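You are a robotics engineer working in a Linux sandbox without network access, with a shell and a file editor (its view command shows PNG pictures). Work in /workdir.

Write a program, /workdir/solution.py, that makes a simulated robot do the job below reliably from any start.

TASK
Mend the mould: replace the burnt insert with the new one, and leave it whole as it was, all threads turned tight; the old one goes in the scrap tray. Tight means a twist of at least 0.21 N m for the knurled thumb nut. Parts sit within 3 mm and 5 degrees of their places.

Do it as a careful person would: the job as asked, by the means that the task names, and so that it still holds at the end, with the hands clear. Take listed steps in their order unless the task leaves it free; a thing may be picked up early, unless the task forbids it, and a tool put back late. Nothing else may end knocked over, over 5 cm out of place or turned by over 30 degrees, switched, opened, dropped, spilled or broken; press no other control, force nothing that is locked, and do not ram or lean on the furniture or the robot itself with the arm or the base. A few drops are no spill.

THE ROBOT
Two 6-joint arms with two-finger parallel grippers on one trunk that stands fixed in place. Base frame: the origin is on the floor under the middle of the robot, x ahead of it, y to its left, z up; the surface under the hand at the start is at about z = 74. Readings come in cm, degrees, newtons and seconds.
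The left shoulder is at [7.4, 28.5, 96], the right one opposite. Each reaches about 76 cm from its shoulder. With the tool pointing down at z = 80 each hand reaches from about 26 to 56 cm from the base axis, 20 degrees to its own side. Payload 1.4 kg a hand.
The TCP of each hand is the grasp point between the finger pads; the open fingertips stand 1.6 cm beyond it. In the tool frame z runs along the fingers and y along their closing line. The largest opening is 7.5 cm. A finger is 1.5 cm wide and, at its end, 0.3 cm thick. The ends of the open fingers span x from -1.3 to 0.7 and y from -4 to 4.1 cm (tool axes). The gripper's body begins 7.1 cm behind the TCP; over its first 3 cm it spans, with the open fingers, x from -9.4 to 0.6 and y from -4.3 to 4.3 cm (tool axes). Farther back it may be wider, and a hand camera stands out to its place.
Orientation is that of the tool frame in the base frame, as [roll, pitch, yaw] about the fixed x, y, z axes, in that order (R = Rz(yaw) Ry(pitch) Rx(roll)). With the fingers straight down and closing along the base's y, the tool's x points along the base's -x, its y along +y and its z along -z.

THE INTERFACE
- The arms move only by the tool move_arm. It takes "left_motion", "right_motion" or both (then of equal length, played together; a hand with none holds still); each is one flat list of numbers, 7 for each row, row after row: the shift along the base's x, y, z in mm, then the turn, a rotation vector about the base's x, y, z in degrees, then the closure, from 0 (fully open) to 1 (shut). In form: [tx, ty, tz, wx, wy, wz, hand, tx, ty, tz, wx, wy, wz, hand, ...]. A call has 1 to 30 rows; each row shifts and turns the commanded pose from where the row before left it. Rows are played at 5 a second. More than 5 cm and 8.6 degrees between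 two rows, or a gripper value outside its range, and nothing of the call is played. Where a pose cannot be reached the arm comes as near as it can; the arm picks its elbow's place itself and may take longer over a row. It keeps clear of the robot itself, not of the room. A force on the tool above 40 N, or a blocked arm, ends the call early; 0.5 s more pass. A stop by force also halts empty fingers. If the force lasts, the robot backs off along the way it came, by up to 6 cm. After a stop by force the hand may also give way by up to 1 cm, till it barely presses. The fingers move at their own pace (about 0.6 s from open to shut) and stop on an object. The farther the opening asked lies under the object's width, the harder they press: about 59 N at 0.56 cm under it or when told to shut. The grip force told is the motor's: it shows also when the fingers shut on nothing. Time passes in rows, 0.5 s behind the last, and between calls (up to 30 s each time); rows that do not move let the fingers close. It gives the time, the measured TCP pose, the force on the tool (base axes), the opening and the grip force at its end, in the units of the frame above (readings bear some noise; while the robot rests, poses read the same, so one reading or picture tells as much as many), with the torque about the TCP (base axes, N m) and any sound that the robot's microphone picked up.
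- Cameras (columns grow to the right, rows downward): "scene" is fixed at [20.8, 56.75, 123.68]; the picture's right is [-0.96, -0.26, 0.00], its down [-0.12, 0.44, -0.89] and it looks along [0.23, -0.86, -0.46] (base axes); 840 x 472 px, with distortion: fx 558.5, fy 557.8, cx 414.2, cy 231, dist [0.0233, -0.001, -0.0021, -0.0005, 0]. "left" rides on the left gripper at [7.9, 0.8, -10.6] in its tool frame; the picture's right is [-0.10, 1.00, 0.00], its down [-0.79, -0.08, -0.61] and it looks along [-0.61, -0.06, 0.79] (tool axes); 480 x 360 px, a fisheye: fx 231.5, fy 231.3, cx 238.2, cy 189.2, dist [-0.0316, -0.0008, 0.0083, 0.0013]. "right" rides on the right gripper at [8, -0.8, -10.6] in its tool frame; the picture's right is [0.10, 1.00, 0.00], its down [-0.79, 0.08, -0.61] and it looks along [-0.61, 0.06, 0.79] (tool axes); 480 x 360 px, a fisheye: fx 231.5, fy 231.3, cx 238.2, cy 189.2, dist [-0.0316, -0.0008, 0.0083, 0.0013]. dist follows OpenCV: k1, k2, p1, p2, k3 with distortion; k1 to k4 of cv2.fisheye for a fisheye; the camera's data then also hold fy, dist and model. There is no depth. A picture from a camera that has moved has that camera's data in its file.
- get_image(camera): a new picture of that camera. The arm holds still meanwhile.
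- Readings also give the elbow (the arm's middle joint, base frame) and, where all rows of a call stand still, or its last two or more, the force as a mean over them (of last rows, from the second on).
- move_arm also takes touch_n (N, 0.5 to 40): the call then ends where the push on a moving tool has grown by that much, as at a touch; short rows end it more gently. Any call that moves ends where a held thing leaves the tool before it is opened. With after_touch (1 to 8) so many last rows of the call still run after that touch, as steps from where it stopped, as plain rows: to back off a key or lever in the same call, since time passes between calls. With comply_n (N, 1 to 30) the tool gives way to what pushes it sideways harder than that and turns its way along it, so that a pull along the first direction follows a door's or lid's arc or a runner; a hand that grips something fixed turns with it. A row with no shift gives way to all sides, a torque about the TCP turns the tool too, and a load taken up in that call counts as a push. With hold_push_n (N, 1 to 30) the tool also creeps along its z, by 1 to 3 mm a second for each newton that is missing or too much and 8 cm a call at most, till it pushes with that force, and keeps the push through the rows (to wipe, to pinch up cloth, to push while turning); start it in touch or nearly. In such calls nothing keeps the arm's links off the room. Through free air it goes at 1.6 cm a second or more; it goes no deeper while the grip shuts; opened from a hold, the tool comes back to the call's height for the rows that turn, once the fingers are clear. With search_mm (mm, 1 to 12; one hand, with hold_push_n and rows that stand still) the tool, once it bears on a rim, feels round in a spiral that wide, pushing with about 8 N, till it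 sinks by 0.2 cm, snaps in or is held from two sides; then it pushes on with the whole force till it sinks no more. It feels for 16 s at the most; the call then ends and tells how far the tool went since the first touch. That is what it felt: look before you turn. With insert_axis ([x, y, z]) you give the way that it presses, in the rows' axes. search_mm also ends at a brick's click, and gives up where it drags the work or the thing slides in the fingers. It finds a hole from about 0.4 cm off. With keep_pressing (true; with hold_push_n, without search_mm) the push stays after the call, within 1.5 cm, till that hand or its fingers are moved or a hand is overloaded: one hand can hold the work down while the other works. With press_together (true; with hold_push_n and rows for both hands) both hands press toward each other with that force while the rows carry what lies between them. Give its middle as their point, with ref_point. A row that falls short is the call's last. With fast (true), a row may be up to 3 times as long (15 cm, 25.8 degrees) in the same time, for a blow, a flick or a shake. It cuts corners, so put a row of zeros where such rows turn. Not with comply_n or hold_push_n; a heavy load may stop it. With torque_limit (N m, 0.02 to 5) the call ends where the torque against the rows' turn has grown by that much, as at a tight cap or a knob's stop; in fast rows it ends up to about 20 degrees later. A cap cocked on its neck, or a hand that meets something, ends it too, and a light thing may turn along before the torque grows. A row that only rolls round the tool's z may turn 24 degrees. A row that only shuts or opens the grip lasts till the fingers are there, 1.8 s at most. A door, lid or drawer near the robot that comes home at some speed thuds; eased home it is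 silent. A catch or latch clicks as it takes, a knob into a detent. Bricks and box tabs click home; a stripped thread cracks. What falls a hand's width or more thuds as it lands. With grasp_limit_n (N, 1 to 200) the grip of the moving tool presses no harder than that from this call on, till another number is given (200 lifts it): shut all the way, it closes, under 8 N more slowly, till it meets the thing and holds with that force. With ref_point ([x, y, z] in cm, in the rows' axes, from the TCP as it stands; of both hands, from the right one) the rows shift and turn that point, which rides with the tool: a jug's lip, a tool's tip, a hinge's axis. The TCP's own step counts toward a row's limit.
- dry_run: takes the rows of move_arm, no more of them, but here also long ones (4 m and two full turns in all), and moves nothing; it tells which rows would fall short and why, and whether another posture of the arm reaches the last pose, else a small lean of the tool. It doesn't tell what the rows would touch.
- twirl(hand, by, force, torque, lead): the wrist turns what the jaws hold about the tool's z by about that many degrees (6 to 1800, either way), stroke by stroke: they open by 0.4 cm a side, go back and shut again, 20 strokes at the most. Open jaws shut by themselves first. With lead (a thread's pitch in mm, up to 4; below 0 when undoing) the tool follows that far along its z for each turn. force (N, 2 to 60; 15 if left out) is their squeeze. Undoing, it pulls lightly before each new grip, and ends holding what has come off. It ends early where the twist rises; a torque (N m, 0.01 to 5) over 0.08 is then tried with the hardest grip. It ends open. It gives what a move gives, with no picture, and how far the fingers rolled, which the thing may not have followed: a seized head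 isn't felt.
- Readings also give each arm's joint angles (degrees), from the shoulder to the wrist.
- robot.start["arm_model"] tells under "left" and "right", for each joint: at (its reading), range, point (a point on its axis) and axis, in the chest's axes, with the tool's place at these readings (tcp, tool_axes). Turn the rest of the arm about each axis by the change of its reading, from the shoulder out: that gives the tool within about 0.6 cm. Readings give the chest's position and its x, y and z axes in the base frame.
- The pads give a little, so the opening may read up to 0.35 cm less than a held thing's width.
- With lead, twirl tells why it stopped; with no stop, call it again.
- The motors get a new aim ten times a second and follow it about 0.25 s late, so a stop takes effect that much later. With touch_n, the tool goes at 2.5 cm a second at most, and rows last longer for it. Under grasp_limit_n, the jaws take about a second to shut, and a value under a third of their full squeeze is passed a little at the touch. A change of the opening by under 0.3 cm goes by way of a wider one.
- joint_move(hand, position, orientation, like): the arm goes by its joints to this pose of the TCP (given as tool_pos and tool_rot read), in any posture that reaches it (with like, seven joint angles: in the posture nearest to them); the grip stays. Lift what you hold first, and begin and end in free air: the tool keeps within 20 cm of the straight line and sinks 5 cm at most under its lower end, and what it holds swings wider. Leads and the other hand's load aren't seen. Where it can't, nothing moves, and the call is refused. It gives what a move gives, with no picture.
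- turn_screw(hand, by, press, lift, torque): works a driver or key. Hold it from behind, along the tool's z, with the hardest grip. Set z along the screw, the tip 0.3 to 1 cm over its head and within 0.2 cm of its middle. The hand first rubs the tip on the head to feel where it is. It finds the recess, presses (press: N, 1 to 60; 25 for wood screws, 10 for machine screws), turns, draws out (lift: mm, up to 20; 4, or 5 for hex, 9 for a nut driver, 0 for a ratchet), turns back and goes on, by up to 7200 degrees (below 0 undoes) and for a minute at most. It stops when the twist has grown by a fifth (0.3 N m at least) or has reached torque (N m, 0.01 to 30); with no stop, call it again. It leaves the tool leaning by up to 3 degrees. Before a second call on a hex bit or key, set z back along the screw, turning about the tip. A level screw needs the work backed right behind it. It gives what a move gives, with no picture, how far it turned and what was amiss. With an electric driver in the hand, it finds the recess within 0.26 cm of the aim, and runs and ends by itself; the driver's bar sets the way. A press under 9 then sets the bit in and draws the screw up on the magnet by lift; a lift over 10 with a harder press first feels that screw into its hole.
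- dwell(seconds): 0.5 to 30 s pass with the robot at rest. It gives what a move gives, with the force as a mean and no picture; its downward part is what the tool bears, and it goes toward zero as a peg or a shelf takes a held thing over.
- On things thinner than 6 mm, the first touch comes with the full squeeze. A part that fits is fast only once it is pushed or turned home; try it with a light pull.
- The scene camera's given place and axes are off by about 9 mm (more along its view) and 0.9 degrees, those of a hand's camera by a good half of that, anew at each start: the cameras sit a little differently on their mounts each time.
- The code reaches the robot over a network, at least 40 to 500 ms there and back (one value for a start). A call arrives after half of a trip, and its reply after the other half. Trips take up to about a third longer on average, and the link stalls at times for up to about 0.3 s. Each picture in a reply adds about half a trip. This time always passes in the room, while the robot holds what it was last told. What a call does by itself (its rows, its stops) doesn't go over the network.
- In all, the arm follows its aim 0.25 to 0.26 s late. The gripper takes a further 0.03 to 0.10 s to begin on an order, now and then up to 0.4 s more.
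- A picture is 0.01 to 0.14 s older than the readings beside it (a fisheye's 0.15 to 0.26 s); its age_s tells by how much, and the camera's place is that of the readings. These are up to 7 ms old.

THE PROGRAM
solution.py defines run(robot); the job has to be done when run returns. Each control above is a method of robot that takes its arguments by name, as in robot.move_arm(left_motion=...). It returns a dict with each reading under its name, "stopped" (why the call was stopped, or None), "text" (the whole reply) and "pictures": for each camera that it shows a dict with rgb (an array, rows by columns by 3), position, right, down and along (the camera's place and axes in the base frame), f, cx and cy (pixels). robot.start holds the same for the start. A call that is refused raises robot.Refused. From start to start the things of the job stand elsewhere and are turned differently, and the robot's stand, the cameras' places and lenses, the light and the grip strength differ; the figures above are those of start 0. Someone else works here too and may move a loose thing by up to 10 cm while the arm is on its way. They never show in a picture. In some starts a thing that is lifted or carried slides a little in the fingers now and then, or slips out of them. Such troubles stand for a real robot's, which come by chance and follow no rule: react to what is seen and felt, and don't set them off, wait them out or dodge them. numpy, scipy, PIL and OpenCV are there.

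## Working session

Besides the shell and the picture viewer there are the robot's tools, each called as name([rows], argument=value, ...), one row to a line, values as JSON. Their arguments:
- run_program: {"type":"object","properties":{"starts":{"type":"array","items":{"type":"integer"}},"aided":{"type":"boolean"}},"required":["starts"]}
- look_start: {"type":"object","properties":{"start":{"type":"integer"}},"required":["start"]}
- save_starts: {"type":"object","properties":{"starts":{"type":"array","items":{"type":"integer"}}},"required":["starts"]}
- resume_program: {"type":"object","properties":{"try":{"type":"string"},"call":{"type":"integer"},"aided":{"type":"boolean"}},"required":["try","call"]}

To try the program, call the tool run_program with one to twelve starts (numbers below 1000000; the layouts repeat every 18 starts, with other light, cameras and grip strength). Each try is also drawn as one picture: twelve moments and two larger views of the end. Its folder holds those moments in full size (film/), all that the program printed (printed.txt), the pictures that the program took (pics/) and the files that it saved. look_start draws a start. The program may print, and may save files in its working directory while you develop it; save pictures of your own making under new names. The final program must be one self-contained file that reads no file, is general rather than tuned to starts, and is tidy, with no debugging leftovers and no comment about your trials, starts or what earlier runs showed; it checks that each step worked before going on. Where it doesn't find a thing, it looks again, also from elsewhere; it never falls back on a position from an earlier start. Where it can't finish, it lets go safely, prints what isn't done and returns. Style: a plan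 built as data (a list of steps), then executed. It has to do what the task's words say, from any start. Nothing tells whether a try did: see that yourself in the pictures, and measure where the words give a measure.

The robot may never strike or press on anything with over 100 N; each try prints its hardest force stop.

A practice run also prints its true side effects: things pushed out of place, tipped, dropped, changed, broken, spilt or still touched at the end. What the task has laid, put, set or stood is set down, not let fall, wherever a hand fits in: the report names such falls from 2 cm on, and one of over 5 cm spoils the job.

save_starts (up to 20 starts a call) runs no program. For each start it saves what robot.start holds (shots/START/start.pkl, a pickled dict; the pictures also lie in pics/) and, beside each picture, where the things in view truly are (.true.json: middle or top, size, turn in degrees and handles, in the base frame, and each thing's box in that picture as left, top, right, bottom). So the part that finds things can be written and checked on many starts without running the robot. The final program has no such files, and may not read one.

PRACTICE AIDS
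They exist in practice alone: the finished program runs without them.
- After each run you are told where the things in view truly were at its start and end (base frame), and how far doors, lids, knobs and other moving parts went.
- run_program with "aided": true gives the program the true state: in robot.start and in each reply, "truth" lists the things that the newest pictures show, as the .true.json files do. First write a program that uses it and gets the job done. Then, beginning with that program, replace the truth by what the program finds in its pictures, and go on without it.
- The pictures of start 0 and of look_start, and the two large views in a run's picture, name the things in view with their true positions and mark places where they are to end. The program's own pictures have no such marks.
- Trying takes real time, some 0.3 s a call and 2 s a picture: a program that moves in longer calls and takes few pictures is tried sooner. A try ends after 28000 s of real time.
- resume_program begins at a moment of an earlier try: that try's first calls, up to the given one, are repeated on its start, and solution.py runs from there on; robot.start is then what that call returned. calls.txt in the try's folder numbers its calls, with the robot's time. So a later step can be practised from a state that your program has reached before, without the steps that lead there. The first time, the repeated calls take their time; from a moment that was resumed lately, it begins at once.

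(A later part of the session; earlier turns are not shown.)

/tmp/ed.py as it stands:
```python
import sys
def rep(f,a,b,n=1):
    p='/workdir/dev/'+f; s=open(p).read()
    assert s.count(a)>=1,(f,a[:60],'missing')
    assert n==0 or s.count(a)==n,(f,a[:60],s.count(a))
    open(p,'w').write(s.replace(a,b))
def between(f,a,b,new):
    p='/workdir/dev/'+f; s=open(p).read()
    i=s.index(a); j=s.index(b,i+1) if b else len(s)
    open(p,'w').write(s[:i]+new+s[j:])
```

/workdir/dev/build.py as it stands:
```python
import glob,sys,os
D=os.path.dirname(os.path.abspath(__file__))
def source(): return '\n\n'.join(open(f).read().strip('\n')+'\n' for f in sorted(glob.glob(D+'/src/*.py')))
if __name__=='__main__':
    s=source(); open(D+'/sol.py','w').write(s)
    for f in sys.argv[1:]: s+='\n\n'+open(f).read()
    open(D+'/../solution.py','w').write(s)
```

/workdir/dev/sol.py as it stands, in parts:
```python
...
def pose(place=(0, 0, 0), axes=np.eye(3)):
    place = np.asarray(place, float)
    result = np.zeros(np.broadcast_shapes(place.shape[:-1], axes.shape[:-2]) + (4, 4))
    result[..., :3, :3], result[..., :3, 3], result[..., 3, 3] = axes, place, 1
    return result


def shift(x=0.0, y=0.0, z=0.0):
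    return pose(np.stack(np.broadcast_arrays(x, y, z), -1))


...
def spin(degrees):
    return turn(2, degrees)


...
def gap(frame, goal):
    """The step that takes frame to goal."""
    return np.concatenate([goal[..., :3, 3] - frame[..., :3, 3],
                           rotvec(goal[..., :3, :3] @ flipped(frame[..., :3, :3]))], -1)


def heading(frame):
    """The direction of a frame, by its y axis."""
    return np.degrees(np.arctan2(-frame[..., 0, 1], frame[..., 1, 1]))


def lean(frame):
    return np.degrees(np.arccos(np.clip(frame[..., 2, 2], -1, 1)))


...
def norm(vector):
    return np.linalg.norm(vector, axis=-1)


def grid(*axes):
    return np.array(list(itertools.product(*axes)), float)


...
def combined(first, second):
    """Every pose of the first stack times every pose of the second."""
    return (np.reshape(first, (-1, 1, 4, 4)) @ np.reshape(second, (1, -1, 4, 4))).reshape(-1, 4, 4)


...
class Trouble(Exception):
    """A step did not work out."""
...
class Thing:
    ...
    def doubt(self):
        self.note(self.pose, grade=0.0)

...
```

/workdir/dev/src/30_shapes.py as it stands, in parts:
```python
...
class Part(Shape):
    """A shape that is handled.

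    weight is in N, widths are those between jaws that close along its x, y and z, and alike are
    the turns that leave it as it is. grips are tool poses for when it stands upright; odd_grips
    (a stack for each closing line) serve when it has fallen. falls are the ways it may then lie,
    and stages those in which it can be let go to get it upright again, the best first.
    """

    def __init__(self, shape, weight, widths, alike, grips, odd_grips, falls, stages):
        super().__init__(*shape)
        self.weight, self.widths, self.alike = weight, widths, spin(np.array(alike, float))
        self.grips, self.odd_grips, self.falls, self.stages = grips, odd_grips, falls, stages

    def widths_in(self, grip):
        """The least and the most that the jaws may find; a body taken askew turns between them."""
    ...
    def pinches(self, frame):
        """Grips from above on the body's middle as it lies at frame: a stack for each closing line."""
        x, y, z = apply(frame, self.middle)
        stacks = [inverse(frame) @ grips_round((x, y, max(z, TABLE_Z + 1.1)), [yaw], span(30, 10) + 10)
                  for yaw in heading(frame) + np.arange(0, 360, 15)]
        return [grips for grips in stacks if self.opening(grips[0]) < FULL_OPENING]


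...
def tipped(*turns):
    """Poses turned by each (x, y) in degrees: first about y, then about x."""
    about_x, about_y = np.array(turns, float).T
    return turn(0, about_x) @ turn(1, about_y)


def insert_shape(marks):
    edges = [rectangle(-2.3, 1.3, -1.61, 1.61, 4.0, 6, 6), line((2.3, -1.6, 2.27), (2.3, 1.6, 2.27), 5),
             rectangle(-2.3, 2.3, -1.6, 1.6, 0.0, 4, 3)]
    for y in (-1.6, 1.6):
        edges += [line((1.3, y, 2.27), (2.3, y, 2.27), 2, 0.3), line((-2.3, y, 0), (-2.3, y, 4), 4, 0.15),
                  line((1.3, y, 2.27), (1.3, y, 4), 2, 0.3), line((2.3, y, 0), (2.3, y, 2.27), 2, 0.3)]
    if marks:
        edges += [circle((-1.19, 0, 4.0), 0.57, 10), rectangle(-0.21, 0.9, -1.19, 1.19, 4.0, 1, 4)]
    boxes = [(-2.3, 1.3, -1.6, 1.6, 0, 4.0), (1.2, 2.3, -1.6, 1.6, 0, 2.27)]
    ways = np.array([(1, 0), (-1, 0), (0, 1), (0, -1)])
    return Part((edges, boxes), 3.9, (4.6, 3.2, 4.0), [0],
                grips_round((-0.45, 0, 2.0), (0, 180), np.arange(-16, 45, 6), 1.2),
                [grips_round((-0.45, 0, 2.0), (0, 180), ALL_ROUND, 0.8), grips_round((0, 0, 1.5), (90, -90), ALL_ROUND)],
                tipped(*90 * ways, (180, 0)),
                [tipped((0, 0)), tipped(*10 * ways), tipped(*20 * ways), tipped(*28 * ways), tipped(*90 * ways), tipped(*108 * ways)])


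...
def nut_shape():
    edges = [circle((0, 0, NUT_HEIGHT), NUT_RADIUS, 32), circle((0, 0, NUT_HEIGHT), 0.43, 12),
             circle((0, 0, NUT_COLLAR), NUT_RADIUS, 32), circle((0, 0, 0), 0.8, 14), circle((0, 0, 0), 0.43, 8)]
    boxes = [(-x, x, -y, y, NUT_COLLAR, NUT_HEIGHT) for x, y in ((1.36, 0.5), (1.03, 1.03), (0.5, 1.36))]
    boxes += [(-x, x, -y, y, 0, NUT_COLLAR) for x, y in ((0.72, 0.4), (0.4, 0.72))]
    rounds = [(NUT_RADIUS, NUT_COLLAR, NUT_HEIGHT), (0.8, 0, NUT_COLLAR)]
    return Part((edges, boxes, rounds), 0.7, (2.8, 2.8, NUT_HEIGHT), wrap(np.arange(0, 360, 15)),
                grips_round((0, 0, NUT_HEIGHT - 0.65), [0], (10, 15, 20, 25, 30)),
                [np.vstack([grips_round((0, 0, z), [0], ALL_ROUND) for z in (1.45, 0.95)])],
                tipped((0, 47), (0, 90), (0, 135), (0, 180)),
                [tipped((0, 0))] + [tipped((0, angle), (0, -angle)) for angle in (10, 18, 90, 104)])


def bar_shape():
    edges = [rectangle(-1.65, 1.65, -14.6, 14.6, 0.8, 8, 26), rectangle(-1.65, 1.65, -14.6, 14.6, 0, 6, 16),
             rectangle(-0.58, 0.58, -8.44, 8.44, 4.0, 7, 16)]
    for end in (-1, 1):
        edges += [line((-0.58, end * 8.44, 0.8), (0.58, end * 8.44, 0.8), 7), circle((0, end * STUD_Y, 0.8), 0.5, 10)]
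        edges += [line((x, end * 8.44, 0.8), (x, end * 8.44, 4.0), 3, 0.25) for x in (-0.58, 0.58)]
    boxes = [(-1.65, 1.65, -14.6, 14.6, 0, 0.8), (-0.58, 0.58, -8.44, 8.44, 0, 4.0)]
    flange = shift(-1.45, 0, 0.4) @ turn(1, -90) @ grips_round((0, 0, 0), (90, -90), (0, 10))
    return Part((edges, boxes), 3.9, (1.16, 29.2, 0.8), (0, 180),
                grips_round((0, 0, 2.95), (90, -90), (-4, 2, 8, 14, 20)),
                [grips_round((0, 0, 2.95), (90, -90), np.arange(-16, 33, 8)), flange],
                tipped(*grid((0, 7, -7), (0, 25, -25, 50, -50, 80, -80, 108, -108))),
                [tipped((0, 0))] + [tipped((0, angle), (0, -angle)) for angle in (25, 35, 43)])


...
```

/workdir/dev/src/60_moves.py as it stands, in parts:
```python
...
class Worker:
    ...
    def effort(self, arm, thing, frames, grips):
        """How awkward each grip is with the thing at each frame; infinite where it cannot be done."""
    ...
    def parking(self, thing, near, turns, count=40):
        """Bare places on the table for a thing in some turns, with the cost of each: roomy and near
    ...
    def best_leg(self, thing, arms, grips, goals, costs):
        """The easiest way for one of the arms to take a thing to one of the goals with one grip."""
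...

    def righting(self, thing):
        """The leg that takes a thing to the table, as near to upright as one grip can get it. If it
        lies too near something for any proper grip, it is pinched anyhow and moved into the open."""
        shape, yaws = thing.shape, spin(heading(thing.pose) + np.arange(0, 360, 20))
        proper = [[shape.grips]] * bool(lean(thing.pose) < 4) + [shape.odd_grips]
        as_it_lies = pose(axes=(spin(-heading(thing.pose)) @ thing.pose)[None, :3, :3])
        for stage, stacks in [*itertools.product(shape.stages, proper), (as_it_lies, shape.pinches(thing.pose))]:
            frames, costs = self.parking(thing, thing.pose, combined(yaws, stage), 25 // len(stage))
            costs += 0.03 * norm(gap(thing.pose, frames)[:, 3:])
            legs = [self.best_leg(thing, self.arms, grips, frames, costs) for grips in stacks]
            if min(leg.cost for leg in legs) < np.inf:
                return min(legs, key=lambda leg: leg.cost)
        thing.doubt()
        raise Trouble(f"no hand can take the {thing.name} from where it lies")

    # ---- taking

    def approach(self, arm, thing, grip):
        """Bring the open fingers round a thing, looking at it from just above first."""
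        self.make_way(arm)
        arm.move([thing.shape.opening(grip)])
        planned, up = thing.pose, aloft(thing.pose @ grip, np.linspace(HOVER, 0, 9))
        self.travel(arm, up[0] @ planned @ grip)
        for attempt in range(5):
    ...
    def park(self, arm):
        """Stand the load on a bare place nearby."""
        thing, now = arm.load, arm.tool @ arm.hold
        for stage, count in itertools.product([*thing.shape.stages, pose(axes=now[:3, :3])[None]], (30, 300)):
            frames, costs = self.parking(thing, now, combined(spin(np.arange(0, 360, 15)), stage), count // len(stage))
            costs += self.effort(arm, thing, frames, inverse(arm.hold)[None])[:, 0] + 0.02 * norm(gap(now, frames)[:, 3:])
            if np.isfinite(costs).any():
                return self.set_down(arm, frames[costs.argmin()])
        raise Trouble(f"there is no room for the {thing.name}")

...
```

```bash
cd /workdir/dev && cp -r src /tmp/src_027 && cat > /tmp/e.py <<'E'
from ed import *
between('src/60_moves.py','    def righting(self, thing):','    # ---- taking','''    def layovers(self, thing, turns):
        """Places before each shoulder, where the hands turn most freely, for a thing that is not yet
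        upright. Each costs what it takes to right it from there."""
        yaws, stops, costs = spin(np.arange(0, 360, 20)), [], []
        for arm in self.arms:
            near = shift(42, 30 * arm.outward)
            frames, cost = self.parking(thing, near, combined(yaws, turns), 3)
            goals = self.parking(thing, near, combined(yaws, np.vstack(thing.shape.stages)), 2)[0]
            onward = [self.effort(arm, thing, frames, grips) + self.effort(arm, thing, goals, grips).min(0)
                      for grips in thing.shape.odd_grips]
            stops.append(frames)
            costs.append(cost + np.hstack(onward).min(1, initial=80) + 0.1 * norm(gap(thing.pose, frames)[:, :3]))
        return np.vstack(stops), np.hstack(costs)

    def righting_options(self, thing):
        """Stacks of grips, with goals and their costs, for getting a thing upright: at once if possible,
        else by way of a layover. If it lies too near something for a proper grip, it is pinched anyhow."""
        shape, yaws = thing.shape, spin(heading(thing.pose) + np.arange(0, 360, 20))
        proper = [[shape.grips]] * bool(lean(thing.pose) < 4) + [shape.odd_grips]
        for stage, stacks in itertools.product(shape.stages, proper):
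            frames, costs = self.parking(thing, thing.pose, combined(yaws, stage), 25 // len(stage))
            yield stacks, frames, costs + 0.03 * norm(gap(thing.pose, frames)[:, 3:])
        as_it_lies = pose(axes=thing.pose[None, :3, :3])
        yield shape.odd_grips, *self.layovers(thing, np.vstack([shape.halfway, as_it_lies]))
        yield shape.pinches(thing.pose), *self.layovers(thing, as_it_lies)

    def righting(self, thing):
        """The next leg towards standing a thing upright on the table."""
        for stacks, goals, costs in self.righting_options(thing):
            legs = [self.best_leg(thing, self.arms, grips, goals, costs) for grips in stacks]
            if any(leg.arm for leg in legs):
                return min(legs, key=lambda leg: leg.cost)
        thing.doubt()
        raise Trouble(f"no hand can take the {thing.name} from where it lies")

''')
rep('src/30_shapes.py','''falls are the ways it may then lie,
    and stages those in which it can be let go to get it upright again, the best first.
''','''falls are the ways it may then lie.
    stages are the turns from which it comes upright when let go, the best first, and halfway
    those from which it comes to lie on its side.
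''')
rep('src/30_shapes.py','grips, odd_grips, falls, stages):','grips, odd_grips, falls, stages, halfway):')
rep('src/30_shapes.py','''        self.grips, self.odd_grips, self.falls, self.stages = grips, odd_grips, falls, stages
''','''        self.grips, self.odd_grips = grips, odd_grips
        self.falls, self.stages, self.halfway = falls, stages, halfway
''')
rep('src/30_shapes.py','''                [tipped((0, 0)), tipped(*10 * ways), tipped(*20 * ways), tipped(*28 * ways), tipped(*90 * ways), tipped(*108 * ways)])''',
'''                [tipped((0, 0))] + [tipped(*angle * ways) for angle in (10, 20, 28)], tipped(*90 * ways, *108 * ways))''')
rep('src/30_shapes.py','''for angle in (10, 18, 90, 104)])''','''for angle in (10, 18)],
                tipped(*grid([0], (90, -90, 104, -104))))''')
rep('src/30_shapes.py','''for angle in (25, 35, 43)])''','''for angle in (25, 35, 43)],
                tipped((0, 108), (0, -108)))''')
rep('src/60_moves.py','itertools.product([*thing.shape.stages, pose(axes=now[:3, :3])[None]], (30, 300))','itertools.product(stages, (30, 300))')
rep('src/60_moves.py','''        thing, now = arm.load, arm.tool @ arm.hold
''','''        thing, now = arm.load, arm.tool @ arm.hold
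        stages = [*thing.shape.stages, thing.shape.halfway, pose(axes=now[None, :3, :3])]
''')
E
PYTHONPATH=.:$PYTHONPATH python3 /tmp/e.py; (timeout 550 python3 r1.py n "[(22.3,39.8),(58,-34),(25,-5)]" "[0,60,120,180,240,300]" "[(0,90)]" > /tmp/a.txt 2>&1 & timeout 550 python3 r1.py n "[(32,-8),(56,30),(30,-45)]" "[0,100,200]" "[(0,180),(0,47)]" > /tmp/b.txt 2>&1; wait); cat /tmp/a.txt /tmp/b.txt | cut -c1-200 | head -40
```

```text
left  (22.3, 39.8) 0 (0, 90) OK  l17 t-36>44 lean10@26,40 0.4s
left  (22.3, 39.8) 60 (0, 90) OK  l14 t10>10 lean90@42,30 | l13 t-24>48 lean18@42,30 12.2s
left  (22.3, 39.8) 120 (0, 90) OK  l25 t-33>-20 lean90@42,30 | l15 t-36>44 lean10@42,30 10.1s
left  (22.3, 39.8) 180 (0, 90) OK  l26 t-24>-24 lean90@42,30 | l14 t30>-42 lean18@42,28 8.0s
left  (22.3, 39.8) 240 (0, 90) OK  l21 t-30>-0 lean90@42,30 | l13 t-24>48 lean18@42,30 10.4s
left  (22.3, 39.8) 300 (0, 90) OK  l18 t-36>44 lean10@26,40 0.3s
left  (58, -34) 0 (0, 90) OK  r19 t24>24 lean90@38,-32 | r15 t-36>44 lean10@36,-32 7.4s
left  (58, -34) 60 (0, 90) OK  r23 t36>36 lean90@38,-32 | r15 t-36>44 lean10@36,-32 7.4s
left  (58, -34) 120 (0, 90) OK  r22 t24>24 lean90@38,-32 | r15 t42>-38 lean10@36,-32 9.0s
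left  (58, -34) 180 (0, 90) OK  r19 t42>-38 lean10@58,-34 0.7s
left  (58, -34) 240 (0, 90) OK  r16 t-36>44 lean10@58,-34 0.6s
left  (58, -34) 300 (0, 90) OK  r21 t30>30 lean90@38,-32 | r15 t-36>44 lean10@36,-32 8.5s
left  (25, -5) 0 (0, 90) OK  r20 t-30>42 lean18@34,-32 0.9s
left  (25, -5) 60 (0, 90) OK  l24 t-36>44 lean10@28,22 0.7s
left  (25, -5) 120 (0, 90) OK  r22 t30>30 lean90@38,-32 | r15 t-36>44 lean10@36,-32 10.3s
left  (25, -5) 180 (0, 90) OK  l28 t-24>-24 lean90@42,30 | l14 t30>-42 lean18@42,28 10.1s
left  (25, -5) 240 (0, 90) OK  l21 t30>30 lean90@42,30 | l13 t-24>48 lean18@42,30 11.0s
left  (25, -5) 300 (0, 90) OK  r21 t-36>44 lean10@28,-32 0.6s
left  (32, -8) 0 (0, 180) OK  r29 t-30>46 lean104@38,-32 | r15 t-36>44 lean10@36,-32 7.7s
left  (32, -8) 100 (0, 180) OK  r28 t-36>40 lean104@38,-32 | r15 t-36>44 lean10@36,-32 7.5s
left  (32, -8) 200 (0, 180) OK  r29 t-30>46 lean104@38,-32 | r15 t-36>44 lean10@36,-32 7.1s
left  (32, -8) 0 (0, 47) OK  r14 t-5>42 lean0@34,-32 0.6s
left  (32, -8) 100 (0, 47) OK  r14 t-35>12 lean0@32,-32 3.1s
left  (32, -8) 200 (0, 47) OK  l17 t-11>36 lean0@30,22 0.7s
left  (56, 30) 0 (0, 180) OK  l28 t-36>40 lean104@42,28 | l14 t-36>44 lean10@42,28 7.4s
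left  (56, 30) 100 (0, 180) OK  l27 t-36>40 lean104@42,28 | l14 t-36>44 lean10@42,28 7.1s
left  (56, 30) 200 (0, 180) OK  l27 t-36>40 lean104@42,28 | l14 t-36>44 lean10@42,28 7.6s
left  (56, 30) 0 (0, 47) OK  l7 t7>44 lean10@56,30 0.4s
left  (56, 30) 100 (0, 47) OK  l8 t-29>18 lean0@56,30 1.6s
left  (56, 30) 200 (0, 47) OK  l12 t11>-36 lean0@56,30 1.3s
left  (30, -45) 0 (0, 180) OK  r27 t-30>46 lean104@38,-32 | r15 t-36>44 lean10@36,-32 7.9s
left  (30, -45) 100 (0, 180) OK  r27 t-36>40 lean104@38,-32 | r15 t-36>44 lean10@36,-32 7.9s
left  (30, -45) 200 (0, 180) OK  r29 t-36>40 lean104@38,-32 | r15 t-36>44 lean10@36,-32 8.2s
left  (30, -45) 0 (0, 47) OK  r9 t-29>18 lean0@32,-44 0.9s
left  (30, -45) 100 (0, 47) OK  r9 t-35>12 lean0@30,-44 1.7s
left  (30, -45) 200 (0, 47) OK  r16 t2>48 lean0@30,-46 0.3s
```

```bash
cd /workdir/dev && (timeout 570 python3 r1.py i "[(24,38),(33,-12),(58,-36)]" "[20,140]" "[(0,90),(90,0),(180,0)]" > /tmp/a.txt 2>&1 & timeout 570 python3 r1.py b "[(28,36),(33,-12),(52,30),(62,-12)]" "[0,50,90,140]" "[(0,108),(0,-108)]" > /tmp/b.txt 2>&1; wait); cat /tmp/a.txt /tmp/b.txt | cut -c1-200 | head -60
```

```text
new i (24, 38) 20 (0, 90) OK  l16 t-30>50 lean10@28,38 0.4s
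new i (24, 38) 140 (0, 90) OK  l15 t-6>-6 lean90@42,30 | l14 t-36>44 lean10@42,30 26.1s
new i (24, 38) 20 (90, 0) OK  l18 t-42>48 lean0@28,32 0.3s
new i (24, 38) 140 (90, 0) OK  l12 t10>10 lean90@42,30 | l17 t48>-42 lean0@40,28 39.6s
new i (24, 38) 20 (180, 0) OK  l25 t-30>42 lean108@42,30 | l14 t-30>50 lean10@42,30 25.7s
new i (24, 38) 140 (180, 0) OK  l25 t-30>42 lean108@42,30 | l15 t-30>50 lean10@42,30 26.0s
new i (33, -12) 20 (0, 90) OK  r12 t-12>50 lean28@32,-12 0.8s
new i (33, -12) 140 (0, 90) OK  r13 t24>-46 lean20@32,-12 0.6s
new i (33, -12) 20 (90, 0) OK  r15 t42>-38 lean10@32,-12 0.4s
new i (33, -12) 140 (90, 0) OK  l15 t24>-38 lean28@30,-12 0.9s
new i (33, -12) 20 (180, 0) OK  r26 t-42>30 lean108@38,-32 | r17 t-42>48 lean0@36,-34 29.0s
new i (33, -12) 140 (180, 0) OK  r26 t48>-24 lean108@38,-32 | r17 t-42>48 lean0@38,-34 30.0s
new i (58, -36) 20 (0, 90) OK  r19 t24>24 lean90@38,-32 | r17 t-42>48 lean0@38,-34 28.5s
new i (58, -36) 140 (0, 90) OK  r15 t36>-44 lean10@58,-36 0.5s
new i (58, -36) 20 (90, 0) OK  r20 t-18>-18 lean90@40,-34 | r18 t48>-42 lean0@38,-34 27.1s
new i (58, -36) 140 (90, 0) OK  r21 t30>12 lean108@38,-32 | r17 t-42>48 lean0@36,-34 28.4s
new i (58, -36) 20 (180, 0) OK  r26 t42>-30 lean108@38,-32 | r17 t-42>48 lean0@38,-34 26.7s
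new i (58, -36) 140 (180, 0) OK  r26 t48>-24 lean108@38,-32 | r17 t-42>48 lean0@36,-34 28.7s
clamp (28, 36) 0 (0, 108) OK  l22 t-0>0 lean35@38,34 0.8s
clamp (28, 36) 50 (0, 108) OK  l22 t-0>0 lean35@38,36 0.7s
clamp (28, 36) 90 (0, 108) OK  l20 t-10>-10 lean108@42,30 | l20 t-0>0 lean35@44,30 10.2s
clamp (28, 36) 140 (0, 108) OK  l20 t-10>-10 lean108@42,30 | l19 t-0>0 lean35@42,30 9.3s
clamp (28, 36) 0 (0, -108) OK  l82 t10>10 lean108@42,30 | l26 t0>0 lean35@42,30 9.5s
clamp (28, 36) 50 (0, -108) OK  l87 t-10>-10 lean108@42,30 | l23 t10>7 lean43@38,28 10.0s
clamp (28, 36) 90 (0, -108) OK  l87 t-10>-10 lean108@42,30 | l23 t10>7 lean43@38,28 10.4s
clamp (28, 36) 140 (0, -108) OK  l30 t-0>0 lean35@36,32 0.8s
clamp (33, -12) 0 (0, 108) OK  r25 t-0>0 lean43@28,-18 1.1s
clamp (33, -12) 50 (0, 108) OK  r20 t10>7 lean43@26,-12 1.4s
clamp (33, -12) 90 (0, 108) OK  r19 t10>7 lean43@26,-12 1.1s
clamp (33, -12) 140 (0, 108) OK  r18 t10>7 lean43@28,-12 1.0s
clamp (33, -12) 0 (0, -108) OK  r25 t10>7 lean43@28,-12 1.2s
clamp (33, -12) 50 (0, -108) OK  r27 t10>7 lean43@26,-12 0.8s
clamp (33, -12) 90 (0, -108) OK  r27 t-0>0 lean43@26,-14 0.7s
clamp (33, -12) 140 (0, -108) OK  r28 t-0>0 lean43@28,-18 0.7s
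clamp (52, 30) 0 (0, 108) OK  l15 t10>10 lean108@42,30 | l19 t-0>0 lean35@42,30 8.4s
clamp (52, 30) 50 (0, 108) OK  l15 t10>7 lean43@52,30 0.7s
clamp (52, 30) 90 (0, 108) OK  l19 t-0>0 lean35@52,30 0.7s
clamp (52, 30) 140 (0, 108) OK  l20 t-0>0 lean35@52,30 0.7s
clamp (52, 30) 0 (0, -108) OK  l25 t0>0 lean35@52,30 0.7s
clamp (52, 30) 50 (0, -108) OK  l24 t10>7 lean43@50,26 1.1s
clamp (52, 30) 90 (0, -108) OK  l24 t10>7 lean43@50,26 1.2s
clamp (52, 30) 140 (0, -108) OK  l29 t10>7 lean43@52,26 1.0s
clamp (62, -12) 0 (0, 108) BAD X 8.3s
clamp (62, -12) 50 (0, 108) BAD X 8.2s
clamp (62, -12) 90 (0, 108) BAD X 8.8s
clamp (62, -12) 140 (0, 108) BAD X 7.8s
clamp (62, -12) 0 (0, -108) BAD X 7.8s
clamp (62, -12) 50 (0, -108) BAD X 8.4s
clamp (62, -12) 90 (0, -108) BAD X 8.3s
clamp (62, -12) 140 (0, -108) BAD X 8.5s
```

```bash
cd /workdir/dev && echo '{"p":0.25,"p_nut":0.55,"max":1}' > cfg.json && python3 build.py x_dev.py x_slip.py
```

```text
(no output)
```

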